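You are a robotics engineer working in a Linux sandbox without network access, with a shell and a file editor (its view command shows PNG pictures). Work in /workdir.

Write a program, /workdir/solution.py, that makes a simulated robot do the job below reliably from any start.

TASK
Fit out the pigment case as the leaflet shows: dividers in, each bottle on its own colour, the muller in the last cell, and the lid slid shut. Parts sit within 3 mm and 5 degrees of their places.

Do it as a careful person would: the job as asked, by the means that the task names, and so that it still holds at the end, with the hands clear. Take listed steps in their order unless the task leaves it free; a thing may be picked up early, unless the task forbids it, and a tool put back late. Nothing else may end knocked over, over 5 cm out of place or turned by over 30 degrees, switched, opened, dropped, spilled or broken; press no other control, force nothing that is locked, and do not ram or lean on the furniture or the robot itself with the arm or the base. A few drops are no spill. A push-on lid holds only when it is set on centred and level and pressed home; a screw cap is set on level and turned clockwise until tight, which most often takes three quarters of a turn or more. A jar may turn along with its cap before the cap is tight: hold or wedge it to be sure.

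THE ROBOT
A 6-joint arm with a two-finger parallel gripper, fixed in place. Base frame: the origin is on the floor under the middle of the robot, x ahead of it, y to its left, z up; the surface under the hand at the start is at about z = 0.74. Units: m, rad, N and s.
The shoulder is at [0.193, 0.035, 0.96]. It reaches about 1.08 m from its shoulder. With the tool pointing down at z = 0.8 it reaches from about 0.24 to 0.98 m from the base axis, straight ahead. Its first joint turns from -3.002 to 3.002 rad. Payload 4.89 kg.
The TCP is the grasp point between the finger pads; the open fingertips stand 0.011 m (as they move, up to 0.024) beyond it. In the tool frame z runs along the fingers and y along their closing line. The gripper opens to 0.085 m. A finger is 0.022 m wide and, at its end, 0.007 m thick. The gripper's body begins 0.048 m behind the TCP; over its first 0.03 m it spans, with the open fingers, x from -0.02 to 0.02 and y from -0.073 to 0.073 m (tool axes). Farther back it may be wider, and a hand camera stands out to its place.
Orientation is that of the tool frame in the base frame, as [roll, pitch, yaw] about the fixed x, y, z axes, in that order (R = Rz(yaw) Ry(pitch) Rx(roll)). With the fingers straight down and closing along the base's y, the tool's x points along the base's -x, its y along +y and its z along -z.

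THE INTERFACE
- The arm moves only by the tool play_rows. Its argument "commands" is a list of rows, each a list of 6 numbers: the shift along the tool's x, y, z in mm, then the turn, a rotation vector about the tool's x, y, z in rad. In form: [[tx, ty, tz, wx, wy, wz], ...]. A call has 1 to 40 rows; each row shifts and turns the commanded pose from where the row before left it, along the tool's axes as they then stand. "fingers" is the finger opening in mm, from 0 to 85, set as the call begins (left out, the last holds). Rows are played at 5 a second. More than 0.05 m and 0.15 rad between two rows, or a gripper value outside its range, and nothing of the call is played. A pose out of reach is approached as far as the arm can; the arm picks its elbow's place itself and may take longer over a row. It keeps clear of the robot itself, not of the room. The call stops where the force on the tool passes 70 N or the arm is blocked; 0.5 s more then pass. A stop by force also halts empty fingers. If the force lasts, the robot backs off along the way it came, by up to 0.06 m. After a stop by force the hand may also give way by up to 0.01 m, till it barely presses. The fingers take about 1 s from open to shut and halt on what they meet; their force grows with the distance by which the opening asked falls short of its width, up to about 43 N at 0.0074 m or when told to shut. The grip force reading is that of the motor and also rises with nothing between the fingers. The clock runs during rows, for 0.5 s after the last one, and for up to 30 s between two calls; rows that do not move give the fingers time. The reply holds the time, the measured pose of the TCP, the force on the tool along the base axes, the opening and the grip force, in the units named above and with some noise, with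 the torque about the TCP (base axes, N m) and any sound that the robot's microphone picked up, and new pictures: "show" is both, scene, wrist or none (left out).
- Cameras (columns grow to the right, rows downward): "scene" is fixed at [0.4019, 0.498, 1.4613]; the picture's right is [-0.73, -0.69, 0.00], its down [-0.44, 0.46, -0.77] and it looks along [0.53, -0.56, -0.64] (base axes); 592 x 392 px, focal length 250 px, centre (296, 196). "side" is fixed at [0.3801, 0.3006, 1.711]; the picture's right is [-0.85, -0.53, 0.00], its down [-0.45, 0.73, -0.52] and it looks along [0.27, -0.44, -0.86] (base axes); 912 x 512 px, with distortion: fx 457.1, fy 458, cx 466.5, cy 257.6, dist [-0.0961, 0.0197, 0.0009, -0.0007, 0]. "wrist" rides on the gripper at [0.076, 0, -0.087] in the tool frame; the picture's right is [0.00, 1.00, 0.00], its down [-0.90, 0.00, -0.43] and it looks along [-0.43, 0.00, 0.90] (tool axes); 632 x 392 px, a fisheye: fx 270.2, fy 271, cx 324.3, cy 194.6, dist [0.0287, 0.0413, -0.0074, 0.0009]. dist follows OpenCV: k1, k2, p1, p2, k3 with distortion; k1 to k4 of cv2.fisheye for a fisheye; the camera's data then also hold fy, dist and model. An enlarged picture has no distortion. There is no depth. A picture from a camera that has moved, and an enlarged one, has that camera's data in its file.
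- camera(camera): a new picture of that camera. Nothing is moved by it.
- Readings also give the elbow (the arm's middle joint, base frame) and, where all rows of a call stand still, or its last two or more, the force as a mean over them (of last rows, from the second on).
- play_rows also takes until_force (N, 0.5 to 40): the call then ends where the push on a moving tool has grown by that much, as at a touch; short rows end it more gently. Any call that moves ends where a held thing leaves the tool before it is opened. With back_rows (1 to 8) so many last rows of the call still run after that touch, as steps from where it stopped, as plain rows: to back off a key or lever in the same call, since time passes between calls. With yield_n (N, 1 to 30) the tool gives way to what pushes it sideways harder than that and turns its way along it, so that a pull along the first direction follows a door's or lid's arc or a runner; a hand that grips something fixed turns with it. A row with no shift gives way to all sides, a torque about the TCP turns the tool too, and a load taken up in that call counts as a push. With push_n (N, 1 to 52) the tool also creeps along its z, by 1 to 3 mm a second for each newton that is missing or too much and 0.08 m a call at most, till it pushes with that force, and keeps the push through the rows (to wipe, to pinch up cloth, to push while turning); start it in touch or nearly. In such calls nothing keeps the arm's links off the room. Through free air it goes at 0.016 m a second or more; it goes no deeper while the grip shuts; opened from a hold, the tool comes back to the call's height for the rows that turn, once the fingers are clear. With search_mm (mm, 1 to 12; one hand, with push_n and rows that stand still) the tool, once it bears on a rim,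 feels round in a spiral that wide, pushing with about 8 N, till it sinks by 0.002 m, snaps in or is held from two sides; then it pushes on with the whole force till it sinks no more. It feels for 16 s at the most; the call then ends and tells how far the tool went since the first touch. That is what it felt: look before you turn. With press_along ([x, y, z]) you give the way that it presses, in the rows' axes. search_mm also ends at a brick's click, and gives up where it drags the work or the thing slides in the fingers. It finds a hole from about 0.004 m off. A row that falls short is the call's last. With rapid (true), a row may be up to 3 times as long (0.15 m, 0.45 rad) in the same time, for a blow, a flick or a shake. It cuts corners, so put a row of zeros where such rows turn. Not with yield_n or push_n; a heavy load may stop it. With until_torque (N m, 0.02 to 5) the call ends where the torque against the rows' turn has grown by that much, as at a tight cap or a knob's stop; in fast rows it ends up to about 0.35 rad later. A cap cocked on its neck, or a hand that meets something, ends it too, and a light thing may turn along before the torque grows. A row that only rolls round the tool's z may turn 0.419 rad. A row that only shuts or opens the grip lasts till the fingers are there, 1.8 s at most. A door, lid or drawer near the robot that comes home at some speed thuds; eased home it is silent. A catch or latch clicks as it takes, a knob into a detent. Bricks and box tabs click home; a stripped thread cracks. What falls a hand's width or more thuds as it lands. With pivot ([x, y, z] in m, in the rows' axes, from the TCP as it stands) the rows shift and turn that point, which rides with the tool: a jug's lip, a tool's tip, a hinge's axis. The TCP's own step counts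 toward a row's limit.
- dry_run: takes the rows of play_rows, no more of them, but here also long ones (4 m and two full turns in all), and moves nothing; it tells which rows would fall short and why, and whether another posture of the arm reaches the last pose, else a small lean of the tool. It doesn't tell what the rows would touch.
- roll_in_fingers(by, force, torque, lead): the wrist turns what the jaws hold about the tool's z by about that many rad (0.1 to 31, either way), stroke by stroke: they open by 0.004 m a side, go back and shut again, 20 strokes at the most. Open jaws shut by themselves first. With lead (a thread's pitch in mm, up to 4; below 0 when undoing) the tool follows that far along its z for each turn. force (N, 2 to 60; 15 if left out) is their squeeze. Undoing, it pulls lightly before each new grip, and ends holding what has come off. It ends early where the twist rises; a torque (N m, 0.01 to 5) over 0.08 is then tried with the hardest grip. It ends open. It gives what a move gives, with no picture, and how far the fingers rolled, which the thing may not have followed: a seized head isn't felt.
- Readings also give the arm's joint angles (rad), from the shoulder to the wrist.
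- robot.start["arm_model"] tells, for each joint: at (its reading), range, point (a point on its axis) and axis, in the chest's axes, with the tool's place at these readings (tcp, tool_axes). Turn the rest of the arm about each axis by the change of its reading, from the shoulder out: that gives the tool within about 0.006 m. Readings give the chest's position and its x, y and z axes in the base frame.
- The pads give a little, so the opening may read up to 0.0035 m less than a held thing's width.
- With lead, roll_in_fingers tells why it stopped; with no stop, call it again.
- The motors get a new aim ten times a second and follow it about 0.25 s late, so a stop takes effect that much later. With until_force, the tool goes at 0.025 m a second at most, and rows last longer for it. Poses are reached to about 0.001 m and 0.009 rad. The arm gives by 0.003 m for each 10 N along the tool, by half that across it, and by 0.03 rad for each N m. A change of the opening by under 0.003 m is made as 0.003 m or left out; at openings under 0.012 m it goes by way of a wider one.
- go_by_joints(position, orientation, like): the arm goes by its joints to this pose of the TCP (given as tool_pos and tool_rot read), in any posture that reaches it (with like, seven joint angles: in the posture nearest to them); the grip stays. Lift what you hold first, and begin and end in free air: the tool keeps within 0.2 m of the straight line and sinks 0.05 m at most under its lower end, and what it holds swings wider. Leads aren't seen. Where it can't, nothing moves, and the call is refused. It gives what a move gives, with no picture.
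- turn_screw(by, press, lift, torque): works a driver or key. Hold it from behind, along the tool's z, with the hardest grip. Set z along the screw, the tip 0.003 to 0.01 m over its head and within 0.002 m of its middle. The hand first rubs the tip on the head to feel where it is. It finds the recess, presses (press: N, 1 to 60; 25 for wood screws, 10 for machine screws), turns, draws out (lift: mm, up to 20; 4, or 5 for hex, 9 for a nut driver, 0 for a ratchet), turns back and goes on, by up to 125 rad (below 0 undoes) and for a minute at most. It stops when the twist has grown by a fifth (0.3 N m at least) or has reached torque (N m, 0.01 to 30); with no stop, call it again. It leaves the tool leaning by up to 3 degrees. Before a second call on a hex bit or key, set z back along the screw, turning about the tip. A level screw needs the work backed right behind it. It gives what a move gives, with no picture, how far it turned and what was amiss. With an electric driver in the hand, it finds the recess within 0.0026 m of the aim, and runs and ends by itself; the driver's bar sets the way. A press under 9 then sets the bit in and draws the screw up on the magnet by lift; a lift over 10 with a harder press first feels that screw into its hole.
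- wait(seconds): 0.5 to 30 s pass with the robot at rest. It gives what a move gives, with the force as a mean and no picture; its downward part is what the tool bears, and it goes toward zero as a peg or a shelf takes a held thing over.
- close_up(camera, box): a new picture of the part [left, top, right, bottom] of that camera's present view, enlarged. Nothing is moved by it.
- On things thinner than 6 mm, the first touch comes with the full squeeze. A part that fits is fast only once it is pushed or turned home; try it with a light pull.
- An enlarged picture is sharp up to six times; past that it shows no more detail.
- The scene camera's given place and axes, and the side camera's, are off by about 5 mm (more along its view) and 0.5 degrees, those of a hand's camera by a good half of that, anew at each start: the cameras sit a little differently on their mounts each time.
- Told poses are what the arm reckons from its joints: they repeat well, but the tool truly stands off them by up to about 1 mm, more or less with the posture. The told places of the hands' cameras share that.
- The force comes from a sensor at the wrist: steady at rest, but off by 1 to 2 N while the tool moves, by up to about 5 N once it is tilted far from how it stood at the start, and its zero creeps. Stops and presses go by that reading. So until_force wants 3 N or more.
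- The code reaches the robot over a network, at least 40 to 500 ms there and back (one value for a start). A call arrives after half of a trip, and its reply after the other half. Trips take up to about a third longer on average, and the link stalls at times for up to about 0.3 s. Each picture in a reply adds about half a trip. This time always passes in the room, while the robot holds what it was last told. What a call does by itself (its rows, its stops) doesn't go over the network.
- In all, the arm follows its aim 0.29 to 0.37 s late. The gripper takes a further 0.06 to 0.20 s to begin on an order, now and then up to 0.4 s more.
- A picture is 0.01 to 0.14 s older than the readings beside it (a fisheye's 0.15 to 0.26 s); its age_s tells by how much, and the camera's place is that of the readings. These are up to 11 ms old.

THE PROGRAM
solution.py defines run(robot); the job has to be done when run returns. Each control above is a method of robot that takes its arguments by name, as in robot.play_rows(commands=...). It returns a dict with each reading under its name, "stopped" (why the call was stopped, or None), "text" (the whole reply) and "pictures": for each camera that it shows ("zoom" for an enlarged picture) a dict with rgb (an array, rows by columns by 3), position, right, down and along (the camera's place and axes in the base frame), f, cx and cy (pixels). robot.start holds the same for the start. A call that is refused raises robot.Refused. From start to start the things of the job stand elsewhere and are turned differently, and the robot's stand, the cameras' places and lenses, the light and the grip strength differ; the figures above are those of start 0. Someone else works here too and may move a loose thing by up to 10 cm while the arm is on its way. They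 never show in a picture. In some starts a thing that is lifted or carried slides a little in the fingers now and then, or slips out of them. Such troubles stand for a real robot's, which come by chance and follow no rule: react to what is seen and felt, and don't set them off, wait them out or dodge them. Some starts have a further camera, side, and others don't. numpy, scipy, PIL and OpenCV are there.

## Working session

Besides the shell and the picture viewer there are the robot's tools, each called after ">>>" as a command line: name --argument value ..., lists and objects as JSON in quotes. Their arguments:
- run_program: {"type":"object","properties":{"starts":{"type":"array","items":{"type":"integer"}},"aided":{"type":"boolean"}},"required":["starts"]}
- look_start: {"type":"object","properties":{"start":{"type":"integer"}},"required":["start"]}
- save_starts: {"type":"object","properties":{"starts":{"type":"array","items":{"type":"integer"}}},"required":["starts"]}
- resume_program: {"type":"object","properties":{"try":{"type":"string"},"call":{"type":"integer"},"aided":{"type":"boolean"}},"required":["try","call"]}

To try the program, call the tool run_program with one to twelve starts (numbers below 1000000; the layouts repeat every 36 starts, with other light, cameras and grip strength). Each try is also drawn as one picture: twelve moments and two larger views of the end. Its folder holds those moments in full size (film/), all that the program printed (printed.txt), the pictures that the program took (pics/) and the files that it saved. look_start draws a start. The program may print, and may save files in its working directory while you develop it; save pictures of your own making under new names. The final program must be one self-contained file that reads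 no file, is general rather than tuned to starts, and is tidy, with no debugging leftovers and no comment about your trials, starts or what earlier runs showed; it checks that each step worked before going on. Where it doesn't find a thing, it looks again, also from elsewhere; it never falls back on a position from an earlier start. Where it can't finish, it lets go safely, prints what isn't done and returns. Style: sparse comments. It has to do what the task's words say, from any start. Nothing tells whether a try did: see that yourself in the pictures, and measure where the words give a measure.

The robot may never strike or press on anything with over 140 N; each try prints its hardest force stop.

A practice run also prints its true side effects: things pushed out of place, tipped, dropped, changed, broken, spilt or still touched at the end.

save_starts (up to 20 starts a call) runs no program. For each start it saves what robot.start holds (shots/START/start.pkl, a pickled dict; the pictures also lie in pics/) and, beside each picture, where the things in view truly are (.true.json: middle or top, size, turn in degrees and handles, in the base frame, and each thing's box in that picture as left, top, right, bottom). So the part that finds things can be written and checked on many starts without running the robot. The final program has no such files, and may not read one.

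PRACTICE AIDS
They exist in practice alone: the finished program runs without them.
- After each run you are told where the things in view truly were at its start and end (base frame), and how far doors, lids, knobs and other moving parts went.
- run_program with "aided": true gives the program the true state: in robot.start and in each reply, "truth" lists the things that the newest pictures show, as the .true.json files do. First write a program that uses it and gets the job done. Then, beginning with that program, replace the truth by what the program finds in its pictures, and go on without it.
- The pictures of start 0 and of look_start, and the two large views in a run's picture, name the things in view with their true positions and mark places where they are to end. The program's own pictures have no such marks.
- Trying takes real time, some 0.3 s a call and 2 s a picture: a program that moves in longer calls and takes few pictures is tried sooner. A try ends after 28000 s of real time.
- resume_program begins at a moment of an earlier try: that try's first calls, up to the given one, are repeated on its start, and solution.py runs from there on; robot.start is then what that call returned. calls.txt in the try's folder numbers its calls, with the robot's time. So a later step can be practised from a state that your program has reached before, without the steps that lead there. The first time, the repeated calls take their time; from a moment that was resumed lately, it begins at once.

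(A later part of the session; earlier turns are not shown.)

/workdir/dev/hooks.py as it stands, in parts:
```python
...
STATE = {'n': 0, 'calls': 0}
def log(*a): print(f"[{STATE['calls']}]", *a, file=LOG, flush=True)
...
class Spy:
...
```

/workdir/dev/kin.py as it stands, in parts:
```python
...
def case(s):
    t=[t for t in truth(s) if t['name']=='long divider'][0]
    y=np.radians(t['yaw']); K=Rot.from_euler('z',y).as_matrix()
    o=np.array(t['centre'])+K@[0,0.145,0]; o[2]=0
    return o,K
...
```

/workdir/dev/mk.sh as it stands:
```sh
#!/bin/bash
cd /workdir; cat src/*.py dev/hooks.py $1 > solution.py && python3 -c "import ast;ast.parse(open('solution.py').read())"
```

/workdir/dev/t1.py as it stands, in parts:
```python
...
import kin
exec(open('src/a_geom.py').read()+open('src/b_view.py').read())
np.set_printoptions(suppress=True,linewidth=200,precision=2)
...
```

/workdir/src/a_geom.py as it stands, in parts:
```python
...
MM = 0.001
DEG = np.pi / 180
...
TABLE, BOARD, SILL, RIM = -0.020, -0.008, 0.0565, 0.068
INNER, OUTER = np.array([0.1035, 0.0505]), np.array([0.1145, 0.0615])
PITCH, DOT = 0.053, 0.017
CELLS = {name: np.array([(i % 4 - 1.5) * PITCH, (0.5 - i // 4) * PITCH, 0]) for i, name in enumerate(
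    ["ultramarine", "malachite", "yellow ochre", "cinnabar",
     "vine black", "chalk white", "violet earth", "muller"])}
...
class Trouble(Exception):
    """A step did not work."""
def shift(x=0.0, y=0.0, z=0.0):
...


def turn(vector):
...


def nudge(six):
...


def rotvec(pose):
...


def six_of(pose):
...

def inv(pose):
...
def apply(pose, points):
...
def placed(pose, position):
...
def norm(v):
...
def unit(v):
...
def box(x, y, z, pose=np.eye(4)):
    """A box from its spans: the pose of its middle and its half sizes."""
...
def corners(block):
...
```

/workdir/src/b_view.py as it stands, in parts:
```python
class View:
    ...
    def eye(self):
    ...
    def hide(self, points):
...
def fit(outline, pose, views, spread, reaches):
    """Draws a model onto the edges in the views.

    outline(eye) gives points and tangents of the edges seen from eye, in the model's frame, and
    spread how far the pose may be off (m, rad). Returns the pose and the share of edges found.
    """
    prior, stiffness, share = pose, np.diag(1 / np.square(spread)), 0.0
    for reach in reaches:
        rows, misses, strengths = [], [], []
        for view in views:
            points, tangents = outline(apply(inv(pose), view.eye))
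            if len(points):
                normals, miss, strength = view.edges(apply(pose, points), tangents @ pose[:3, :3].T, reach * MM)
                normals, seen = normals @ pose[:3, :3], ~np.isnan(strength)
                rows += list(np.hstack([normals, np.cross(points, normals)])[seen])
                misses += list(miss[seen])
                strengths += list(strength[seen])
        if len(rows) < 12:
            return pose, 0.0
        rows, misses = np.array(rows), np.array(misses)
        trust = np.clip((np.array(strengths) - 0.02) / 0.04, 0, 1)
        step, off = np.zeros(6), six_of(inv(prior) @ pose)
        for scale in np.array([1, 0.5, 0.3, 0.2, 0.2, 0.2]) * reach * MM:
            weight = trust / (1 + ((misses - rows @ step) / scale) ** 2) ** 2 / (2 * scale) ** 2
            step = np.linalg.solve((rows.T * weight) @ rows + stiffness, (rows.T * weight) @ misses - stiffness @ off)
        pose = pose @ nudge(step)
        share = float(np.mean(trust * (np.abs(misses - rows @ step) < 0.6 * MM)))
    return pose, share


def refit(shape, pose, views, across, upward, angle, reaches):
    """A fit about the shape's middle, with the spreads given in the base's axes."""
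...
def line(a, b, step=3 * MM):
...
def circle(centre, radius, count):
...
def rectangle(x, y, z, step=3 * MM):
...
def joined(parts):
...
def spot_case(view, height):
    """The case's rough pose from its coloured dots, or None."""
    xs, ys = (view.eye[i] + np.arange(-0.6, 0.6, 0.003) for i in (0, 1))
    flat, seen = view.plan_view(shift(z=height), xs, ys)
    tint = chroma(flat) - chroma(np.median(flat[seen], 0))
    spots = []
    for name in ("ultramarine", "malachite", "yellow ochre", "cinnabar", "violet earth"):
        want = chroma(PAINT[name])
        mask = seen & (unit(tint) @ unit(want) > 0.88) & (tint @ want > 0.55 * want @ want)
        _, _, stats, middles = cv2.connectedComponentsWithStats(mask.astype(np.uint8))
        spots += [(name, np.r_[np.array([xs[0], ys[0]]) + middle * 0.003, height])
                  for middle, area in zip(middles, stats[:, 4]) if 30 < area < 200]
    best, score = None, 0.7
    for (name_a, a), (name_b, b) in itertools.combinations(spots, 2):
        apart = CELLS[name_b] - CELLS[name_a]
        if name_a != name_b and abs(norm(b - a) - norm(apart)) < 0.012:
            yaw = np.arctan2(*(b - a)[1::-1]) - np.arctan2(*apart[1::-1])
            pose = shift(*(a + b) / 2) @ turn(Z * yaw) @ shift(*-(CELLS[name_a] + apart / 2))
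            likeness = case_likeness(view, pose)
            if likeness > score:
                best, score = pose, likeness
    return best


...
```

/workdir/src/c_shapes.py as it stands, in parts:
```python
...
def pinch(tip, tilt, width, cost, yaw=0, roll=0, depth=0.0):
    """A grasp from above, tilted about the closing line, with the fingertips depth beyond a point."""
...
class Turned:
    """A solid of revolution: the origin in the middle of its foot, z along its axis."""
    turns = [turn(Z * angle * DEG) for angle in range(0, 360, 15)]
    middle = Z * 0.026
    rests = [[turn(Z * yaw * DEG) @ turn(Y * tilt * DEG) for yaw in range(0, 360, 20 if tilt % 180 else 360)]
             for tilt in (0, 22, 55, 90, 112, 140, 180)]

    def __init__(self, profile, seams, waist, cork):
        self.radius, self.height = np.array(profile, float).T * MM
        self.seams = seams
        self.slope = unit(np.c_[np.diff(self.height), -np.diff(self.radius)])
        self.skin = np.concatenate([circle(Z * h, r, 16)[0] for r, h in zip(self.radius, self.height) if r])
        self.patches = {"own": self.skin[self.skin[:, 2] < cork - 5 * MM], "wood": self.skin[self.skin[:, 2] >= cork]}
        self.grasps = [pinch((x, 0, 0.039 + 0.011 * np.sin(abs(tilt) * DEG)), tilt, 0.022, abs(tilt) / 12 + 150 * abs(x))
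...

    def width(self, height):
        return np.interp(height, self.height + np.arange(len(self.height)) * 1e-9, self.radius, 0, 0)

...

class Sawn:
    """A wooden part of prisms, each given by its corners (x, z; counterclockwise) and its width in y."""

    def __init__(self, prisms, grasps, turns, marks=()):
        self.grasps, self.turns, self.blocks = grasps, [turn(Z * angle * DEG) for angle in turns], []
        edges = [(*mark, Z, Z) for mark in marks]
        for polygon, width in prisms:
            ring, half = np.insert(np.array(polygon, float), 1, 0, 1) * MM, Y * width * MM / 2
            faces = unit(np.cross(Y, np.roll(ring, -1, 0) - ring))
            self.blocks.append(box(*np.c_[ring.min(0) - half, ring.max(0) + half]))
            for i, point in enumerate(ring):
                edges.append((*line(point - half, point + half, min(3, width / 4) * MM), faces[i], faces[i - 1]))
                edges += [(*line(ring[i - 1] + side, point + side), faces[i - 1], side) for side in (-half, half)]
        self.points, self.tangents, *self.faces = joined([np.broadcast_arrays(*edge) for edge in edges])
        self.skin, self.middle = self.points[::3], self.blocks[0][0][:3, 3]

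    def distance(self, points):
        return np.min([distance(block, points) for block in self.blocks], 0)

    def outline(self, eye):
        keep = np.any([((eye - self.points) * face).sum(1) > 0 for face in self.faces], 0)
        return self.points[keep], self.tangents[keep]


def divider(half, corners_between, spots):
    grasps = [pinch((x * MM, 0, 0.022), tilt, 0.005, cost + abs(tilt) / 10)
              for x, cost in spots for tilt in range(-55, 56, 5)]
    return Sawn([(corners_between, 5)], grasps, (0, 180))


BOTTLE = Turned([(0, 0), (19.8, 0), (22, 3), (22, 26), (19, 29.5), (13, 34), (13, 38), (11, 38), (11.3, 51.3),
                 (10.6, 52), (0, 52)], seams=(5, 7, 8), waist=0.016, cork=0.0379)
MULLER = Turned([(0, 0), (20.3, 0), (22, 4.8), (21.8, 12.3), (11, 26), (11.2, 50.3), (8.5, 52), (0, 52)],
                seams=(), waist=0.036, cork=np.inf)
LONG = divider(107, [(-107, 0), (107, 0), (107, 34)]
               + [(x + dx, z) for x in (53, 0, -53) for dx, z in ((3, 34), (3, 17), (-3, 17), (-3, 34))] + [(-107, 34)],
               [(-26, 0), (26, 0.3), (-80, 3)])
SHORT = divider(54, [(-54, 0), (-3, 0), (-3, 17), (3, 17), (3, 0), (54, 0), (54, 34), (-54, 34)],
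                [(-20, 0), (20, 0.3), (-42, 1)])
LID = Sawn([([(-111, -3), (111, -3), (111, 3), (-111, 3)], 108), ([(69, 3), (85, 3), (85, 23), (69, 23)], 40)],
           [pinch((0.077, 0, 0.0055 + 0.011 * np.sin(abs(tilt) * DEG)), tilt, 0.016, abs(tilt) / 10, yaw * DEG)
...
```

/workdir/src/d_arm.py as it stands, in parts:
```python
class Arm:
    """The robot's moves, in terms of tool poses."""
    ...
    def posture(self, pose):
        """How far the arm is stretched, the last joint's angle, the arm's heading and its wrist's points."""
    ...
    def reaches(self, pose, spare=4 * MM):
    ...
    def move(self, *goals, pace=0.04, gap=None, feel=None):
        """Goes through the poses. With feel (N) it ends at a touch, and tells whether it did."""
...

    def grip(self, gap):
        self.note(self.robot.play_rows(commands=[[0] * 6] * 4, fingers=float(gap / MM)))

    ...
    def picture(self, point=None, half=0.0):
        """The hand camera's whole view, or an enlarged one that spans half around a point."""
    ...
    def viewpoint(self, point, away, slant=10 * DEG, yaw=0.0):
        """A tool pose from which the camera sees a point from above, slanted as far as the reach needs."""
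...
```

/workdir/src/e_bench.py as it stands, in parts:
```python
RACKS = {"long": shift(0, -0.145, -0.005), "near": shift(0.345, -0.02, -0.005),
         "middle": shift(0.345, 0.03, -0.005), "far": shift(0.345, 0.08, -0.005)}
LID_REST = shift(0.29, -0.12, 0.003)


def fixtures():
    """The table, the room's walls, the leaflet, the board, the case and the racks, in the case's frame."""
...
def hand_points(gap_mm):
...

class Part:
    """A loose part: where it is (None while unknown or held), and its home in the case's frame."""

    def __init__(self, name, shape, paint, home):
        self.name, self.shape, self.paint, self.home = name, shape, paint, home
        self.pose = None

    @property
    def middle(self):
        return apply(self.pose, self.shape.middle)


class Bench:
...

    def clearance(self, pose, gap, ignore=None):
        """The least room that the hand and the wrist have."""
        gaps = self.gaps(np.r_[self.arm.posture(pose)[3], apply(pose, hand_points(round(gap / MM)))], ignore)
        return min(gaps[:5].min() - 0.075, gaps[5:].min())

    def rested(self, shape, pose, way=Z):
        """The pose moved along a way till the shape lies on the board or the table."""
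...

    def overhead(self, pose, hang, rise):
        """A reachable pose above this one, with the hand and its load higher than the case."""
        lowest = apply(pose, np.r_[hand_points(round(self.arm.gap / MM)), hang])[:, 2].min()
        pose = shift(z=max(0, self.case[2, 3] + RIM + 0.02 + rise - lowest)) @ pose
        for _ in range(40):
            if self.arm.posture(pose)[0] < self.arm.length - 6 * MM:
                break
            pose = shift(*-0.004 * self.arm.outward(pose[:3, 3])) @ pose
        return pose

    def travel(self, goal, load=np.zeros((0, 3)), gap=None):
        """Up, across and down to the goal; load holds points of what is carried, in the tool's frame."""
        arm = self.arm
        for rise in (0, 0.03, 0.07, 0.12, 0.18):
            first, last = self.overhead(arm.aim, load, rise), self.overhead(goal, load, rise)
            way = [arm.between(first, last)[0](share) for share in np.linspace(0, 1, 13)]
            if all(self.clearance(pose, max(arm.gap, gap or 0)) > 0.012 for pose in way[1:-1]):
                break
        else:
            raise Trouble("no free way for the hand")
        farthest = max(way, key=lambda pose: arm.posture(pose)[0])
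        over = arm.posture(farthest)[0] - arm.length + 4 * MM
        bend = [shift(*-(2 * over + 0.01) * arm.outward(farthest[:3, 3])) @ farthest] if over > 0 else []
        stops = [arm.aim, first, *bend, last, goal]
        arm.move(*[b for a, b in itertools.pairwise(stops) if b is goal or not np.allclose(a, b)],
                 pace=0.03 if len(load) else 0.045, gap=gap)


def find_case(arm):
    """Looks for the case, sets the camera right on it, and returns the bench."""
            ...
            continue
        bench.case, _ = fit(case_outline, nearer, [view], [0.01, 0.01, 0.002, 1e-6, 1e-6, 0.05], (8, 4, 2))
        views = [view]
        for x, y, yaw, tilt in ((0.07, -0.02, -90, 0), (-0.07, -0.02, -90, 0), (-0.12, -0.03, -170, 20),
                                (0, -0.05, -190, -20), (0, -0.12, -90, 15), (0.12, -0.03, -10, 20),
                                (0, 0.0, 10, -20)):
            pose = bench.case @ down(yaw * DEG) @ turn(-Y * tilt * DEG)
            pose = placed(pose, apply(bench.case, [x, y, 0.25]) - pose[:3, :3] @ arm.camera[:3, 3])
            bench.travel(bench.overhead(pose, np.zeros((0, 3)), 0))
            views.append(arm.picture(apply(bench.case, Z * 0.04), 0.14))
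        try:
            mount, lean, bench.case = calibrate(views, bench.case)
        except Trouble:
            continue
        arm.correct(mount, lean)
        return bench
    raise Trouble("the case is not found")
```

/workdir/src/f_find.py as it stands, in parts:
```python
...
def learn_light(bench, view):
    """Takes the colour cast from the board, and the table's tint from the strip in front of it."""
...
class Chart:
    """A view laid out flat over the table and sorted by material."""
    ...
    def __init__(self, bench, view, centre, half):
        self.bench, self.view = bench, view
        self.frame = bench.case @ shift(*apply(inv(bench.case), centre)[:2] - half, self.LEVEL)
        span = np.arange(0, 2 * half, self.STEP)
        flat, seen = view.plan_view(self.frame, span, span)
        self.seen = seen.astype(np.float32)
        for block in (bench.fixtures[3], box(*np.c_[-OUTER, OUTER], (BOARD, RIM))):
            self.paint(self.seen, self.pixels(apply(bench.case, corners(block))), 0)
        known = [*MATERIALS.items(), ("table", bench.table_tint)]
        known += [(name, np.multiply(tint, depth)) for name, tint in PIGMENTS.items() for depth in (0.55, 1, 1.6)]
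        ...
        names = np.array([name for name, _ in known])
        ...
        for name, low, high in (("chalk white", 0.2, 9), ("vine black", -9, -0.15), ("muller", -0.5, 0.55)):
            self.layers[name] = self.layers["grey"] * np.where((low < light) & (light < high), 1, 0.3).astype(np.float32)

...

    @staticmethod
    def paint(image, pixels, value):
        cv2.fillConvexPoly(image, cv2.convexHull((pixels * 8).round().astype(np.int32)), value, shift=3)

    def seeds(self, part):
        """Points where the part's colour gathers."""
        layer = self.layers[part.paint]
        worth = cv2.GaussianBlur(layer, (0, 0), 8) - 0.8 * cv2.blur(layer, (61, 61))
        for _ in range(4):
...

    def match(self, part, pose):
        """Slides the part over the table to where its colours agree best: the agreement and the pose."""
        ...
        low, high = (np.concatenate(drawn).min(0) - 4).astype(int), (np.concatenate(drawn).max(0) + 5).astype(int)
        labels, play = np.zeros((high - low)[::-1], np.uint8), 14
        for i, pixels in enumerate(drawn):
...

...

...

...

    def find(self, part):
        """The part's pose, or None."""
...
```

```bash
cd /workdir && python3 - <<'EOF'
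s=open('src/c_shapes.py').read()
a=s.index('class Sawn:')
s=s[:a]+'''class Sawn:
    """A wooden part of prisms, each given by its corners (x, z; counterclockwise) and its width in y."""

    def __init__(self, prisms, grasps, label=None):
        self.grasps, self.blocks = grasps, []
        edges = [(*label, Z, Z)] if label else []
        for polygon, width in prisms:
            ring, half = np.insert(np.array(polygon, float), 1, 0, 1) * MM, Y * width * MM / 2
            faces = unit(np.cross(np.roll(ring, -1, 0) - ring, -Y))
            self.blocks.append(box(*np.c_[ring.min(0) - half, ring.max(0) + half]))
            for i, point in enumerate(ring):
                edges.append((*line(point - half, point + half, min(3, width / 4) * MM), faces[i], faces[i - 1]))
                edges += [(*line(ring[i - 1] + side, point + side), faces[i - 1], side) for side in (-half, half)]
        self.points, self.tangents, *self.faces = joined([np.broadcast_arrays(*edge) for edge in edges])
        self.skin, self.middle = self.points[::3], self.blocks[0][0][:3, 3]
        self.turns = [np.eye(4)] if label else [np.eye(4), turn(Z * np.pi)]
        self.patches = {"own": label[0] if label else corners(self.blocks[0])}
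        self.rests = [[turn(Z * (yaw + half) * DEG) @ turn(X * (0 if label else 90) * DEG) for yaw in range(0, 180, 4)]
                      for half in (0, 180)]

    def alike(self, pose):
        return [pose @ other for other in self.turns]

    def distance(self, points):
        return np.min([distance(block, points) for block in self.blocks], 0)

    def outline(self, eye):
        keep = np.any([((eye - self.points) * face).sum(1) > 0 for face in self.faces], 0)
        return self.points[keep], self.tangents[keep]


def divider(polygon, spots):
    """Held by its top edge; at the limit of the reach only the pads' corners nip it, from the side."""
    grasps = [pinch((x * MM, 0, 0.022), tilt, 0.005, cost + abs(tilt) / 10)
              for x, cost in spots for tilt in range(-55, 56, 5)]
    grasps += [pinch((spots[-1][0] * MM, 0, height), 35, 0.005, 10 + roll, roll=side * roll)
               for roll, height in ((5, 0.029), (10, 0.031), (14, 0.033), (19, 0.034)) for side in (-1, 1)]
    return Sawn([(polygon, 5)], grasps)


BOTTLE = Turned([(0, 0), (19.8, 0), (22, 3), (22, 26), (19, 29.5), (13, 34), (13, 38), (11, 38), (11.3, 51.3),
                 (10.6, 52), (0, 52)], seams=(5, 7, 8), waist=0.016, cork=0.0379)
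MULLER = Turned([(0, 0), (20.3, 0), (22, 4.8), (21.8, 12.3), (11, 26), (11.2, 50.3), (8.5, 52), (0, 52)],
                seams=(), waist=0.036, cork=np.inf)
LONG = divider([(-107, 34), (-107, 0), (107, 0), (107, 34)]
               + [(x + dx, z) for x in (53, 0, -53) for dx, z in ((3, 34), (3, 17), (-3, 17), (-3, 34))],
               [(-26, 0), (26, 0.5), (-80, 3)])
SHORT = divider([(-54, 0), (-3, 0), (-3, 17), (3, 17), (3, 0), (54, 0), (54, 34), (-54, 34)],
                [(-22, 0), (22, 0.5), (-43, 1)])
LID = Sawn([([(-111, -3), (111, -3), (111, 3), (-111, 3)], 108), ([(68, 3), (86, 3), (86, 23), (68, 23)], 40)],
           [pinch((0.077, 0, 0.0055 + 0.011 * np.sin(abs(tilt) * DEG)), tilt, 0.018, abs(tilt) / 10, yaw)
            for tilt in range(-40, 41, 5) for yaw in (-90, 90)],
           rectangle((-0.095, 0.055), (-0.0425, 0.0425), 0.003))
'''
s=s.replace('''    turns = [turn(Z * angle * DEG) for angle in range(0, 360, 15)]
''','')
s=s.replace('''    def width(self, height):''','''    @staticmethod
    def alike(pose):
        """The pose spun about its axis, beginning with its y level."""
        axis = pose[:3, 2]
        first = turn(Z * np.arctan2(axis[1], axis[0])) @ turn(Y * np.arctan2(norm(axis[:2]), axis[2]))
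        return [placed(first, pose[:3, 3]) @ turn(Z * angle * DEG) for angle in range(0, 360, 15)]

    def width(self, height):''')
open('src/c_shapes.py','w').write(s)

s=open('src/b_view.py').read()
s=s.replace("        rows, misses, strengths = [], [], []\n","        rows, misses, strengths = [], [], []\n        pixel = max(norm(view.eye - pose[:3, 3]) / view.focal[0] for view in views)\n")
s=s.replace("np.abs(misses - rows @ step) < 0.6 * MM","np.abs(misses - rows @ step) < max(0.6 * MM, 0.8 * pixel)")
open('src/b_view.py','w').write(s)

s=open('src/e_bench.py').read()
s=s.replace('''class Part:
    """A loose part: where it is (None while unknown or held), and its home in the case's frame."""

    def __init__(self, name, shape, paint, home):
        self.name, self.shape, self.paint, self.home = name, shape, paint, home
        self.pose = None
''','''def rack_outline(name):
    half = 0.07 if name == "long" else 0.035
    points, tangents = joined([line((-half, y, 0.01), (half, y, 0.01), 2 * MM) for y in (-0.0111, -0.0031, 0.0031, 0.0111)])
    return lambda eye: (apply(RACKS[name], points), tangents)


class Seat(NamedTuple):
    """A pose for a part in the case's frame, how deep it sinks in there, and the edges to aim by."""
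    pose: np.ndarray
    depth: float = 0.01
    outline: object = None


class Part:
    """A loose part. Its pose is None while it is held or lost; last is where it was last known."""

    def __init__(self, name, shape, paint, home):
        self.name, self.shape, self.paint, self.home = name, shape, paint, home
        self.pose = self.last = None
''')
s=s.replace('''            if all(self.clearance(pose, max(arm.gap, gap or 0)) > 0.012 for pose in way[1:-1]):''',
'''            if all(self.clearance(pose, max(arm.gap, gap or 0), load=load) > 0.012 for pose in way[1:-1]):''')
s=s.replace('''    def clearance(self, pose, gap, ignore=None):
        """The least room that the hand and the wrist have."""
        gaps = self.gaps(np.r_[self.arm.posture(pose)[3], apply(pose, hand_points(round(gap / MM)))], ignore)''','''    def clearance(self, pose, gap, ignore=None, load=NOTHING):
        """The least room that the wrist, the hand and its load have."""
        hand = np.r_[hand_points(round(gap / MM)), load]
        gaps = self.gaps(np.r_[self.arm.posture(pose)[3], apply(pose, hand)], ignore)''')
s=s.replace("def overhead(self, pose, hang, rise):","def overhead(self, pose, load=NOTHING, rise=0.0):").replace("MM)), hang]","MM)), load]")
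s=s.replace("load=np.zeros((0, 3))","load=NOTHING").replace("bench.overhead(pose, np.zeros((0, 3)), 0)","bench.overhead(pose)")
s=s.replace("LID_REST = shift(0.29, -0.12, 0.003)\n","LID_REST = shift(0.29, -0.12, 0.003)\nNOTHING = np.zeros((0, 3))\n")
open('src/e_bench.py','w').write(s)

s=open('src/f_find.py').read()
a=s.index('    def find(self, part):')
s=s[:a]+'''    def guesses(self, part):
        """Poses at which the colours suggest the part, with their scores, the best first."""
        shape, bench, trials = part.shape, self.bench, []
        others = [other for other in bench.parts if other is not part and other.pose is not None]
        for seed, (rank, family) in itertools.product(self.seeds(part), enumerate(shape.rests)):
            poses = [bench.rested(shape, placed(bench.case @ rest, seed) @ shift(*-shape.middle), self.view.eye - seed)
                     for rest in family]
            best = sorted((self.match(part, pose) for pose in poses), key=lambda trial: -trial[0])[:2]
            trials += [(score - 0.025 * rank, pose) for score, pose in best]
        return sorted(((score, pose) for score, pose in trials if score > 0.3 and all(
            norm(apply(pose, shape.middle) - other.middle) > 0.025 for other in others)), key=lambda trial: -trial[0])

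    def confirm(self, part, pose):
        """The part's exact pose near a supposed one and how sure that is (1 or more will do)."""
        pose, edges = refit(part.shape, pose, [self.view], 0.004, 0.001, 0.006 / part.shape.size, (5, 3, 2, 1.2, 1.2))
        colour = self.match(part, pose, 1)[0]
        self.note = (round(colour, 2), round(edges, 2))
        return (colour + edges) / 1.15 * (min(colour, edges) > 0.35), pose

    def find(self, part):
        """The part's exact pose, or None."""
        trials = []
        for score, pose in self.guesses(part)[:8]:
            pose = refit(part.shape, pose, [self.view], 0.004, 0.001, 0.006 / part.shape.size, (6, 4))[0]
            sure, pose = self.confirm(part, self.bench.rested(part.shape, pose, self.view.eye - pose[:3, 3]))
            if sure >= 1:
                trials.append((sure + score, pose))
        return max(trials, key=lambda trial: trial[0], default=(0, None))[1]
'''
s=s.replace("def match(self, part, pose):","def match(self, part, pose, play=14):").replace("labels, play = np.zeros((high - low)[::-1], np.uint8), 14","labels = np.zeros((high - low)[::-1], np.uint8)")
s=s.replace('''            self.layers[name] = self.layers["grey"] * np.where((low < light) & (light < high), 1, 0.3).astype(np.float32)''','''            self.layers[name] = self.layers["grey"] * np.clip(1 + np.minimum(light - low, high - light) / 0.3, 0, 1)''')
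s=s.replace('''        for block in (bench.fixtures[3], box(*np.c_[-OUTER, OUTER], (BOARD, RIM))):
            self.paint(self.seen,''','''        self.open = np.ones_like(self.seen)
        for block in (bench.fixtures[3], box(*np.c_[-OUTER, OUTER], (BOARD, RIM))):
            self.paint(self.open,''').replace("        layer = self.layers[part.paint]\n","        layer = self.layers[part.paint] * self.open\n")
open('src/f_find.py','w').write(s)
s=open('src/c_shapes.py').read()
s=s.replace("for tilt in (0, 22, 55, 90, 112, 140, 180)]","for tilt in (0, 22, 90, 112, 55, 140, 180)]").replace("    middle = Z * 0.026\n","    middle, size = Z * 0.026, 0.035\n")
s=s.replace("        self.turns = [np.eye(4)] if","        self.size = norm(self.blocks[0][1])\n        self.turns = [np.eye(4)] if")
open('src/c_shapes.py','w').write(s)

s=open('src/d_arm.py').read()
s=s.replace('''    def grip(self, gap):''','''    def settle(self, goal, points, tolerance):
        """Makes runs at a pose till points that ride with the tool are within the tolerance of their places."""
        for _ in range(6):
            if norm(rotvec(inv(goal) @ self.pose)) * norm(points).max() > 0.7 * tolerance:
                self.move(shift(z=3 * MM) @ goal @ turn([0.012] * 3))
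            else:
                self.move(shift(z=3 * MM) @ goal)
            self.move(goal)
            if norm(apply(self.pose, points) - apply(goal, points)).max() < tolerance:
                break
            tolerance *= 1.15

    def grip(self, gap):''')
open('src/d_arm.py','w').write(s)
EOF
cat > src/g_plan.py <<'EOF'


TAKING, LEAVING = 0.018, 0.005


def opening(width, extra):
    return max(width + extra, 0.014)


def strain(bench, part, tool, gap, depth, back=0.0):
    """How awkward it is to have the tool there and to lift it by depth; infinite if it cannot be."""
    arm = bench.arm
    poses = [tool, shift(z=depth + 5 * MM) @ tool] + ([tool @ shift(z=-back)] if back else [])
    if tool[2, 2] > -0.4 or not all(arm.reaches(pose, 1.5 * MM) for pose in poses):
        return np.inf
    room = 0.02
    for pose in poses:
        room = min(room, bench.clearance(pose, gap, part))
        if room < 1.2 * MM:
            return np.inf
    stretch, roll = arm.posture(tool)[:2]
    return 0.012 / room - 0.6 + 0.1 * abs(roll) + 3 * (1 + tool[2, 2]) + 0.003 / (arm.length - stretch)


def best_seat(bench, part, hold, gap, seats, back=0.0):
    """Of the seats, in all the ways the part can stand there, the easiest for a tool at hold in its frame."""
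    trials = [(strain(bench, part, bench.case @ pose @ hold, gap, seat.depth, back) + 0.2 * rank, seat._replace(pose=pose))
              for rank, seat in enumerate(seats) for pose in part.shape.alike(seat.pose)]
    return min(trials, key=lambda trial: trial[0], default=(np.inf, None))


def free_spots(bench, part, near, radius):
    """Level places with room around them, on the board or just before it, in the case's frame."""
    spots = []
    for x, y in itertools.product(np.arange(-0.33, 0.3, 0.03), (-0.28, -0.25, *np.arange(-0.15, 0.05, 0.03))):
        point = apply(bench.case, [x, y, 0])
        ring = np.concatenate([circle(point + Z * 0.02, r, 16)[0] for r in np.arange(0.01, radius, 0.02)])
        if bench.gaps(ring, part).min() > 0.02 and 0.45 < norm((point - bench.arm.base)[:2]) < 0.78:
            spots.append((norm(point - near), x, y))
    chosen = []
    for _, x, y in sorted(spots):
        if all(np.hypot(x - spot[0], y - spot[1]) > 0.12 for spot in chosen):
            chosen.append((x, y, 0))
    return chosen[:3]


def destinations(bench, part, pose):
    """The part's home, and then places where it can be set down to be taken anew."""
    yield [part.home]
    shape, case = part.shape, bench.case
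    middle = apply(pose, shape.middle)

    def lying(rotations, radius):
        return [Seat(inv(case) @ bench.rested(shape, case @ shift(*spot) @ rotation @ shift(*-shape.middle)))
                for spot in free_spots(bench, part, middle, radius) for rotation in rotations]

    if shape in (LONG, SHORT):
        taken = [other.middle for other in bench.parts if other.pose is not None]
        yield [Seat(RACKS[name], 0.01, rack_outline(name)) for name in (["long"] if shape is LONG else ["near", "long"])
               if all(norm(point - apply(case @ RACKS[name], shape.middle)) > 0.035 for point in taken)]
    elif shape is not LID:
        yield lying([np.eye(4)], 0.06)
        yield lying([turn(Z * yaw * DEG) @ turn(Y * np.arccos(pose[2, 2])) for yaw in range(0, 360, 45)], 0.06)


def plan(bench, part):
    """The grasp, the part's pose that it refers to, and the seat to bring the part to."""
    here = [Seat(inv(bench.case) @ part.pose)]
    for seats in destinations(bench, part, part.pose):
        best, least = None, np.inf
        for grasp in sorted(part.shape.grasps, key=lambda grasp: grasp.cost):
            if grasp.cost < least:
                cost, start = best_seat(bench, part, grasp.pose, opening(grasp.width, TAKING), here, 0.02)
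                if grasp.cost + cost < least:
                    more, seat = best_seat(bench, part, grasp.pose, opening(grasp.width, LEAVING), seats)
                    if grasp.cost + cost + more < least:
                        best, least = (grasp, bench.case @ start.pose, seat), grasp.cost + cost + more
        if best:
            return best
    raise Trouble("no way to take it")
EOF
cat > src/h_job.py <<'EOF'


class Job:
    """The steps of the leaflet."""

    def __init__(self, arm, bench, parts):
        self.arm, self.bench = arm, bench
        bench.parts = parts
        self.held = None
        for part, rest in zip(parts, RACKS.values()):
            part.pose = bench.case @ rest
        parts[-1].pose = bench.case @ LID_REST
        bench.travel(arm.viewpoint(apply(bench.case, [-0.15, -0.17, 0]), 0.36, 20 * DEG), gap=0.03)
        learn_light(bench, arm.picture())

    def look(self, part, point, slant=15 * DEG, yaw=0.0):
        half = part.shape.size + 0.06
        self.bench.travel(self.arm.viewpoint(point, 0.25, slant, yaw), gap=0.03)
        return Chart(self.bench, self.arm.picture(point, half), point, half + 0.04)

    def survey(self, parts):
        """Looks over the table from one place after another, and closely at what may be one of the parts."""
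        arm, bench = self.arm, self.bench
        places = [part.last for part in parts if part.last is not None]
        places += list(apply(bench.case, [(-0.27, -0.02, 0), (-0.1, -0.2, 0), (-0.3, 0.15, 0), (-0.38, -0.22, 0),
                                          (0.25, -0.15, 0), (0, 0, 0), (0, -0.35, 0)]))
        for place in places:
            if all(part.pose is not None for part in parts):
                break
            bench.travel(arm.viewpoint(place, 0.38, 15 * DEG), gap=0.03)
            chart = Chart(bench, arm.picture(), place, 0.36)
            sightings = []
            for part in parts:
                points = []
                for score, pose in chart.guesses(part) if part.pose is None else []:
                    point = apply(pose, part.shape.middle)
                    if all(norm(point - other) > 0.04 for other in points):
                        points.append(point)
                        sightings.append((score, part, point))
            for _, part, point in sorted(sightings, key=lambda sighting: -sighting[0]):
                if part.pose is None:
                    part.pose = self.look(part, point).find(part)

    def lose(self, part):
        part.last, part.pose = part.middle, None

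    def check(self, part):
        """Looks at the part where it is thought to be."""
        chart = self.look(part, part.middle)
        sure, pose = chart.confirm(part, part.pose)
        self.lose(part)
        part.pose = pose if sure >= 1 else chart.find(part)

    def is_home(self, part):
        if part.pose is None:
            return False
        home = self.bench.case @ part.home.pose
        return norm(part.middle - apply(home, part.shape.middle)) < 4 * MM and part.pose[2, 2] > np.cos(5 * DEG)

    def take(self, part, grasp, pose):
        arm, bench, shape = self.arm, self.bench, part.shape
        bench.travel(bench.overhead(pose @ grasp.pose @ shift(z=-0.02)), gap=opening(grasp.width, TAKING))
        half = shape.size + 0.03
        sure, pose = Chart(bench, arm.picture(part.middle, half), part.middle, half + 0.04).confirm(part, pose)
        if sure < 0.9:
            self.lose(part)
            raise Trouble("it is not where it was")
        part.pose, tool = pose, pose @ grasp.pose
        if arm.move(tool @ shift(z=-0.02), feel=5) or arm.move(tool, feel=5, pace=0.01):
            raise Trouble("the hand met something")
        arm.grip(0)
        if abs(arm.gap - grasp.width) > 3.5 * MM:
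            raise Trouble("the grip missed")
        self.held = inv(arm.pose) @ pose
        self.lose(part)
        arm.move(shift(z=0.014) @ arm.aim, pace=0.005)

    def sight(self, part, seat):
        """Sees how the part sits in the fingers, and gives the tool's pose that has it in the seat."""
        arm, bench, shape = self.arm, self.bench, part.shape
        pose = arm.pose @ self.held
        view = arm.picture(apply(arm.pose, [0.025, 0, 0.03]), 0.13)
        pose, edges = refit(shape, pose, [view], 0.002, 0.002, 0.002 / shape.size, (5, 3, 1.5, 1, 0.7))
        if edges < 0.5:
            raise Trouble("it is not seen in the fingers")
        self.held, case = inv(arm.pose) @ pose, bench.case
        if seat.outline:
            view.hide(apply(pose, shape.skin))
            for other in bench.parts:
                if self.is_home(other):
                    view.hide(apply(other.pose, other.shape.skin))
            case, edges = fit(seat.outline, case, [view], [0.002, 0.002, 0.0005, 0.001, 0.001, 0.005], (4, 2, 1.2, 1))
            if edges < 0.4:
                raise Trouble("its place is not seen")
            if seat.outline is case_outline:
                bench.case = bench.case @ nudge(six_of(inv(bench.case) @ case) * [1, 1, 0, 0, 0, 1])
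        return case @ seat.pose @ inv(self.held)

    def lower(self, part, seat):
        arm, bench, shape = self.arm, self.bench, part.shape
        above = shift(z=seat.depth + 4 * MM)
        bench.travel(shift(z=6 * MM) @ above @ bench.case @ seat.pose @ inv(self.held), apply(self.held, shape.skin))
        play = 0.5 * MM if shape in (LONG, SHORT) else 1 * MM
        for x, y in ((0, 0), (0, 0), (0, 1.2), (0, -1.2), (2, 0), (-2, 0), (0, 2.4), (0, -2.4)):
            tool = self.sight(part, seat._replace(pose=seat.pose @ shift(x * play, y * play)))
            arm.settle(above @ tool, apply(self.held, shape.skin), play)
            arm.move(shift(z=-7 * MM) @ tool, feel=4, pace=0.02)
            if arm.pose[2, 3] < tool[2, 3] + 2.5 * MM:
                return
            arm.move(above @ tool, pace=0.02)
        raise Trouble("it does not go in")

    def slide(self, part, seat):
        arm, bench = self.arm, self.bench
        outside = shift(*bench.case[:3, 0] * 0.227)
        bench.travel(outside @ bench.case @ seat.pose @ inv(self.held), apply(self.held, part.shape.skin))
        for y, z in ((0, 0), (0, 1), (0, -1), (1.2, 0), (-1.2, 0), (0, 2), (0, -2), (0, 3)):
            tool = self.sight(part, seat._replace(pose=seat.pose @ shift(0, y * MM, z * MM)))
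            arm.settle(outside @ tool, apply(self.held, part.shape.skin), 0.7 * MM)
            arm.move(shift(*bench.case[:3, 0] * -0.008) @ tool, feel=5, pace=0.02)
            if (arm.pose - tool)[:3, 3] @ bench.case[:3, 0] < 2 * MM:
                return
            arm.move(outside @ tool, pace=0.015)
        raise Trouble("it does not slide in")

    def release(self, part):
        arm = self.arm
        part.pose, self.held = arm.pose @ self.held, None
        arm.grip(opening(arm.gap, LEAVING))
        arm.move(shift(z=0.02) @ arm.aim, pace=0.01)

    def fit_in(self, part):
        for _ in range(8):
            try:
                if part.pose is not None:
                    self.check(part)
                if part.pose is None:
                    self.survey([other for other in self.bench.parts if other.pose is None])
                if part.pose is None:
                    raise Trouble("it is not found")
                if self.is_home(part):
                    return True
                grasp, pose, seat = plan(self.bench, part)
                self.take(part, grasp, pose)
                (self.slide if part.shape is LID else self.lower)(part, seat)
                self.release(part)
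            except Trouble as trouble:
                print(f"{part.name}: {trouble}")
                if self.held is not None:
                    if self.arm.gap > 2 * MM:
                        return False
                    part.last, self.held = self.arm.pose[:3, 3] * (X + Y) + Z * self.bench.case[2, 3], None
                self.arm.grip(min(0.085, opening(self.arm.gap, 0.01)))
        return False


def kit():
    """The parts in the leaflet's order."""
    def home(pose):
        return Seat(pose, RIM, case_outline)

    parts = [Part("long divider", LONG, "wood", home(np.eye(4)))]
    parts += [Part("short divider", SHORT, "wood", home(shift(x) @ turn(Z * 90 * DEG))) for x in (-PITCH, 0, PITCH)]
    parts += [Part(name, MULLER if name == "muller" else BOTTLE, name, home(shift(*cell))) for name, cell in CELLS.items()]
    return parts + [Part("lid", LID, "yellow ochre", Seat(shift(0.003, 0, 0.0597)))]


def run(robot):
    arm, parts = Arm(robot), kit()
    job = Job(arm, find_case(arm), parts)
    job.survey(parts)
    for part in parts:
        if not job.fit_in(part):
            print("not done:", part.name)
            break
EOF
cat > dev/full.py <<'EOF'
import traceback
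def _true(part,point):
    key={'muller':'muller','lid':'sliding lid'}.get(part.name,part.name)
    c=[t for t in STATE.get('truth') or [] if key in t['name']]
    return min(c,key=lambda t:norm(np.array(t['centre'])-point)) if c else None
def _cmp(part,pose):
    if pose is None: return 'None'
    m=apply(pose,part.shape.middle); t=_true(part,m); K=STATE['bench'].case
    s=f"at {apply(inv(K),m)*1000} tilt {np.arccos(min(1,pose[2,2]))/DEG:.1f}"
    return s+(f" ERR {(m-t['centre'])*1000} ttilt {t['tilt']}" if t else '')
def _wrap(cls,name,after):
    f=getattr(cls,name) if cls else globals()[name]
    def g(*a,**k):
        t=_time.process_time(); r=f(*a,**k); after(r,_time.process_time()-t,*a); return r
    setattr(cls,name,g) if cls else globals().__setitem__(name,g)
_wrap(Chart,'find',lambda r,t,s,p:log('FIND',p.name,_cmp(p,r),f'{t:.1f}s'))
_wrap(Chart,'confirm',lambda r,t,s,p,q:log('  confirm',p.name,round(r[0],2),s.note,_cmp(p,r[1])))
_wrap(None,'plan',lambda r,t,b,p:log('PLAN',p.name,'w',r[0].width,'cost',round(r[0].cost,1),'rel tilt',round(np.arccos(-r[0].pose[2,2])/DEG),'pick tilt',round(np.arccos(min(1,-(r[1]@r[0].pose)[2,2]))/DEG),'to',r[2].pose[:3,3]*1000,round(np.arccos(min(1,r[2].pose[2,2]))/DEG),f'{t:.1f}s'))
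_sight=Job.sight
def _sight2(self,part,seat):
    h,K=self.held,self.bench.case; STATE['fits']=[]
    try: return _sight(self,part,seat)
    finally: log('SIGHT',part.name,'slid',six_of(self.held@inv(h))*1000,'case',six_of(inv(K)@self.bench.case)[[0,1,5]]*1000,STATE['fits'][-2:],_cmp(part,self.arm.pose@self.held))
Job.sight=_sight2
_wrap(None,'fit',lambda r,t,*a:STATE.setdefault('fits',[]).append(round(r[1],2)))
_print=print
def print(*a,**k):
    if 'file' not in k: log('PRINT',*a)
    _print(*a,**k)
_run=run
def run(robot):
    try: _run(Spy(robot))
    except Exception: log(traceback.format_exc()); raise
    log('END cpu',_time.process_time())
EOF
dev/mk.sh dev/full.py
```

```text
(no output)
```

>>> run_program --starts '[4]' --aided true

```text
start 4: the program ran to its end; ended at 481 s after 192 calls; force stops 0; side effects: none; picture: runs/015_start4/film.png
truly, at the start (base frame, m): long divider middle [0.554, -0.17, 0.772], turned -90.0 degrees; short divider middle [0.779, -0.515, 0.772], turned -90.0 degrees; short divider middle [0.729, -0.515, 0.772], turned -90.0 degrees; short divider middle [0.679, -0.515, 0.772], turned -90.0 degrees; ultramarine bottle middle [0.604, 0.012, 0.778], turned -159.0 degrees; malachite bottle middle [0.644, 0.143, 0.778], turned 177.0 degrees; yellow ochre bottle middle [0.538, -0.024, 0.778], turned -4.0 degrees; cinnabar bottle middle [0.488, -0.233, 0.771], turned -135.0 degrees; vine black bottle middle [0.512, 0.103, 0.778], turned -35.0 degrees; chalk white bottle middle [0.794, 0.194, 0.778], turned 152.0 degrees; violet earth bottle middle [0.759, 0.085, 0.778], turned -90.0 degrees; stone muller middle [0.449, 0.195, 0.757], turned -58.0 degrees; sliding lid middle [0.579, -0.46, 0.773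], turned -90.0 degrees
truly, at the end (base frame, m): long divider middle [0.699, -0.17, 0.777], turned -90.0 degrees; short divider middle [0.779, -0.515, 0.772], turned -90.0 degrees; short divider middle [0.729, -0.515, 0.772], turned -90.0 degrees; short divider middle [0.679, -0.515, 0.772], turned -90.0 degrees; ultramarine bottle middle [0.604, 0.012, 0.778], turned -159.0 degrees; malachite bottle middle [0.644, 0.143, 0.778], turned 177.0 degrees; yellow ochre bottle middle [0.538, -0.024, 0.778], turned -4.0 degrees; cinnabar bottle middle [0.488, -0.233, 0.771], turned -135.0 degrees; vine black bottle middle [0.512, 0.103, 0.778], turned -35.0 degrees; chalk white bottle middle [0.794, 0.194, 0.778], turned 152.0 degrees; violet earth bottle middle [0.759, 0.085, 0.778], turned -90.0 degrees; stone muller middle [0.449, 0.195, 0.757], turned -58.0 degrees; sliding lid middle [0.579, -0.46, 0.773], turned -90.0 degrees
long divider: no way to take it
long divider: no way to take it
long divider: no way to take it
long divider: no way to take it
long divider: no way to take it
long divider: no way to take it
long divider: no way to take it
not done: long divider
```

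```bash
cd /workdir; grep -vE '\]    \.|\] view' runs/015_start4/log.txt | cut -c1-200 | grep -v confirm | head -70
```

```text
[24] FIND muller at [-364.94 -249.47   -2.62] tilt 106.3 ERR [0.81 0.62 0.33] ttilt 106 0.4s
[26] FIND malachite at [-313.24  -54.33   17.96] tilt 0.1 ERR [ 1.01  1.14 -0.09] ttilt 0 0.4s
[28] FIND yellow ochre at [-146.09 -160.72   17.99] tilt 0.2 ERR [ 0.8   0.87 -0.06] ttilt 0 0.4s
[30] FIND violet earth at [-254.89   60.22   18.52] tilt 0.3 ERR [0.62 0.9  0.46] ttilt 0 0.3s
[32] FIND ultramarine at [-182.07  -93.1    19.26] tilt 4.9 ERR [2.39 0.92 1.2 ] ttilt 0 0.3s
[34] FIND vine black at [-273.92 -184.61   18.1 ] tilt 4.9 ERR [2.77 1.67 0.05] ttilt 0 0.6s
[36] FIND cinnabar at [  63.53 -210.87   11.29] tilt 22.6 ERR [0.88 0.2  0.24] ttilt 22 0.4s
[40] FIND chalk white at [-364.14   95.4    18.5 ] tilt 0.2 ERR [0.68 1.19 0.44] ttilt 0 0.3s
[42] PLAN long divider w 0.005 cost 0.0 rel tilt 0 pick tilt 3 to [0. 0. 0.] 0 0.1s
[50] SIGHT long divider slid [-0.08  0.23  0.55  5.34  2.14  0.93] case [-0.1  -0.13  0.29] [0.84, 0.91] at [-0.33  0.63 94.27] tilt 0.4 ERR [ 0.18  0.38 -0.79] ttilt 1
[67] FIND long divider None 1.3s
[73] FIND long divider None 1.3s
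[75] FIND long divider None 1.3s
[77] FIND long divider None 1.3s
[81] FIND long divider None 1.4s
[85] FIND long divider None 1.4s
[87] FIND long divider None 1.3s
[89] FIND long divider at [-557.09   37.31  -16.97] tilt 87.5 ERR [ 37.1  558.2  -34.02] ttilt 0 1.4s
[89] PRINT long divider: no way to take it
[92] FIND long divider None 1.4s
[96] FIND long divider None 1.4s
[98] FIND long divider at [-557.03   -3.82  -15.2 ] tilt 86.1 ERR [ -4.03 558.08 -32.26] ttilt 0 1.4s
[98] PRINT long divider: no way to take it
[101] FIND long divider None 1.4s
[105] FIND long divider at [-608.55  308.03  -16.12] tilt 86.5 ERR [307.74 610.03 -33.18] ttilt 0 1.4s
[105] PRINT long divider: no way to take it
[108] FIND long divider None 1.4s
[112] FIND long divider None 1.3s
[114] FIND long divider None 1.3s
[116] FIND long divider None 1.4s
[118] FIND long divider None 1.4s
[122] FIND long divider None 1.4s
[124] FIND long divider None 1.5s
[126] FIND long divider None 1.4s
[128] FIND long divider None 1.4s
[132] FIND long divider None 1.5s
[134] FIND long divider None 1.4s
[138] FIND long divider None 1.3s
[140] FIND long divider None 1.4s
[142] FIND long divider None 1.3s
[144] FIND long divider at [-557.19   54.4   -15.49] tilt 87.8 ERR [ 54.18 558.32 -32.55] ttilt 0 1.3s
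[144] PRINT long divider: no way to take it
[147] FIND long divider None 1.3s
[151] FIND long divider at [-657.77  305.84  -13.26] tilt 86.5 ERR [305.49 659.24 -30.31] ttilt 0 1.2s
[151] PRINT long divider: no way to take it
[154] PRINT long divider: no way to take it
[157] FIND long divider None 1.2s
[161] FIND long divider None 1.3s
[163] FIND long divider None 1.2s
[165] FIND long divider None 1.2s
[167] FIND long divider None 1.2s
[171] FIND long divider None 1.3s
[173] FIND long divider None 1.3s
[175] FIND long divider None 1.3s
[177] FIND long divider None 1.3s
[179] FIND long divider None 1.3s
[183] FIND long divider None 1.3s
[185] FIND long divider None 1.3s
[189] FIND long divider None 1.3s
[191] FIND long divider at [-878.68  312.47  -16.39] tilt 95.6 ERR [311.82 880.16 -33.44] ttilt 0 1.3s
[191] PRINT long divider: no way to take it
[192] PRINT not done: long divider
[192] END cpu 93.199240066
```

```bash
cd /workdir && grep -E '^\[(4[0-9]|5[0-9]|6[0-7])\]' runs/015_start4/log.txt | grep -v 'view\|chalk' | cut -c1-150 | head -34
```

```text
[41]    . play_rows 17 {'fingers': 30.0} [0.5662, -0.1735, 0.9265] F [-0.04, -0.08, -0.09] T [-0.03, 0.03, 0.01] g 0.03 0.1 
[42]   confirm long divider 1.1 (0.55, 0.72) at [  -0.04 -144.46   11.46] tilt 3.5 ERR [ 1.22  0.83 -0.59] ttilt 0
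[42] PLAN long divider w 0.005 cost 0.0 rel tilt 0 pick tilt 3 to [0. 0. 0.] 0 0.1s
[43]    . play_rows 17 {'fingers': 23.0} [0.5526, -0.1953, 0.8728] F [-0.36, 0.14, 0.11] T [-0.06, -0.04, 0.0] g 0.0232 0.1 
[44]   confirm long divider 1.11 (0.44, 0.83) at [  -0.14 -144.71   11.23] tilt 1.5 ERR [ 0.97  0.93 -0.82] ttilt 0
[45]    . play_rows 8 {'until_force': 5} [0.554, -0.1955, 0.8203] F [-0.16, 0.01, 0.03] T [0.0, -0.03, 0.03] g 0.0232 0.1 
[46]    . play_rows 5 {'until_force': 5} [0.5543, -0.1956, 0.8001] F [-0.38, -0.17, 0.08] T [0.05, -0.05, 0.02] g 0.0232 0.1 
[47]    . play_rows 4 {'fingers': 0.0} [0.5542, -0.1956, 0.8002] F [-0.6, -0.16, 0.24] T [0.01, -0.05, 0.02] g 0.0048 35.9 
[48]    . play_rows 5 {} [0.5543, -0.1951, 0.8139] F [-0.59, 0.14, -0.53] T [-0.05, -0.09, -0.01] g 0.0048 36.0 
[49]    . play_rows 19 {} [0.7, -0.1954, 0.8835] F [-0.11, -0.25, -0.23] T [0.01, -0.02, 0.02] g 0.0048 36.0 
[50] SIGHT long divider slid [-0.08  0.23  0.55  5.34  2.14  0.93] case [-0.1  -0.13  0.29] [0.84, 0.91] at [-0.33  0.63 94.27] tilt 0.4 ERR [ 0.18  0
[51]    . play_rows 3 {} [0.7001, -0.1955, 0.8814] F [-0.25, -0.22, -0.03] T [0.01, -0.05, 0.01] g 0.0048 36.5 
[52]    . play_rows 3 {} [0.6993, -0.1961, 0.8783] F [-0.14, -0.18, 0.13] T [0.02, 0.0, 0.02] g 0.0048 36.3 
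[53]    . play_rows 3 {} [0.6991, -0.1946, 0.8813] F [-0.31, -0.17, -0.13] T [0.0, -0.03, 0.0] g 0.0048 36.4 
[54]    . play_rows 3 {} [0.6992, -0.1956, 0.8791] F [-0.38, -0.26, -0.15] T [0.03, -0.04, 0.01] g 0.0048 36.5 
[55]    . play_rows 3 {} [0.6992, -0.1954, 0.8812] F [-0.1, -0.18, -0.03] T [0.04, 0.0, 0.01] g 0.0048 36.2 
[56]    . play_rows 3 {} [0.6991, -0.1954, 0.8788] F [-0.12, 0.06, -0.07] T [-0.03, 0.0, 0.02] g 0.0048 36.5 
[57]    . play_rows 3 {} [0.6993, -0.1955, 0.8818] F [-0.16, -0.27, -0.18] T [0.05, 0.0, 0.0] g 0.0048 36.1 
[58]    . play_rows 3 {} [0.6992, -0.1953, 0.8788] F [-0.36, -0.25, -0.26] T [-0.01, -0.05, 0.01] g 0.0048 35.4 
[59]    . play_rows 3 {} [0.699, -0.1954, 0.8814] F [-0.23, -0.2, -0.37] T [0.05, 0.01, 0.0] g 0.0048 36.3 
[60]    . play_rows 3 {} [0.7, -0.1961, 0.8787] F [-0.4, -0.11, -0.32] T [-0.01, -0.08, 0.01] g 0.0048 36.3 
[61]    . play_rows 3 {} [0.6993, -0.1955, 0.8814] F [-0.23, -0.17, -0.24] T [0.03, 0.0, -0.01] g 0.0048 35.7 
[62]    . play_rows 3 {} [0.6993, -0.1954, 0.8787] F [-0.07, -0.13, -0.16] T [0.03, 0.0, 0.02] g 0.0048 36.3 
[63]    . play_rows 10 {'until_force': 4} [0.6996, -0.1963, 0.8051] F [-0.2, 0.1, 0.6] T [0.04, -0.02, 0.02] g 0.0048 36.3 ['stopped in row 9: the for
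[64]    . play_rows 4 {'fingers': 14.0} [0.6996, -0.1963, 0.8051] F [-0.28, 0.08, 0.31] T [0.0, -0.02, 0.03] g 0.014 0.0 
[65]    . play_rows 5 {} [0.6994, -0.196, 0.8252] F [-0.37, 0.06, -0.4] T [0.0, -0.02, 0.02] g 0.014 0.1 
[66]    . play_rows 23 {'fingers': 30.0} [0.711, -0.1732, 0.9302] F [-0.42, -0.1, -0.26] T [0.0, -0.05, 0.0] g 0.03 0.1 
[67]   confirm long divider 0.0 (0.3, 0.79) at [ 0.58  0.97 15.8 ] tilt 1.6 ERR [ 1.52  0.48 -1.25] ttilt 0
[67]   confirm long divider 0.81 (0.55, 0.38) at [ -33.58 -150.79   -3.31] tilt 89.8 ERR [-150.28   34.43  -20.37] ttilt 0
[67]   confirm long divider 0.85 (0.57, 0.41) at [ -36.57 -150.69   -1.91] tilt 95.4 ERR [-150.18   37.42  -18.96] ttilt 0
[67]   confirm long divider 0.0 (0.55, 0.35) at [ -36.04 -150.91   -2.65] tilt 90.9 ERR [-150.4    36.89  -19.7 ] ttilt 0
[67]   confirm long divider 0.8 (0.56, 0.36) at [ -34.06 -151.4    -2.59] tilt 87.7 ERR [-150.89   34.9   -19.64] ttilt 0
[67]   confirm long divider 0.76 (0.51, 0.37) at [ -16.95 -150.33   -4.96] tilt 89.7 ERR [-149.8    17.8   -22.01] ttilt 0
[67]   confirm long divider 0.68 (0.39, 0.38) at [ -13.55 -152.54   -3.53] tilt 86.9 ERR [-152.     14.39  -20.59] ttilt 0
```

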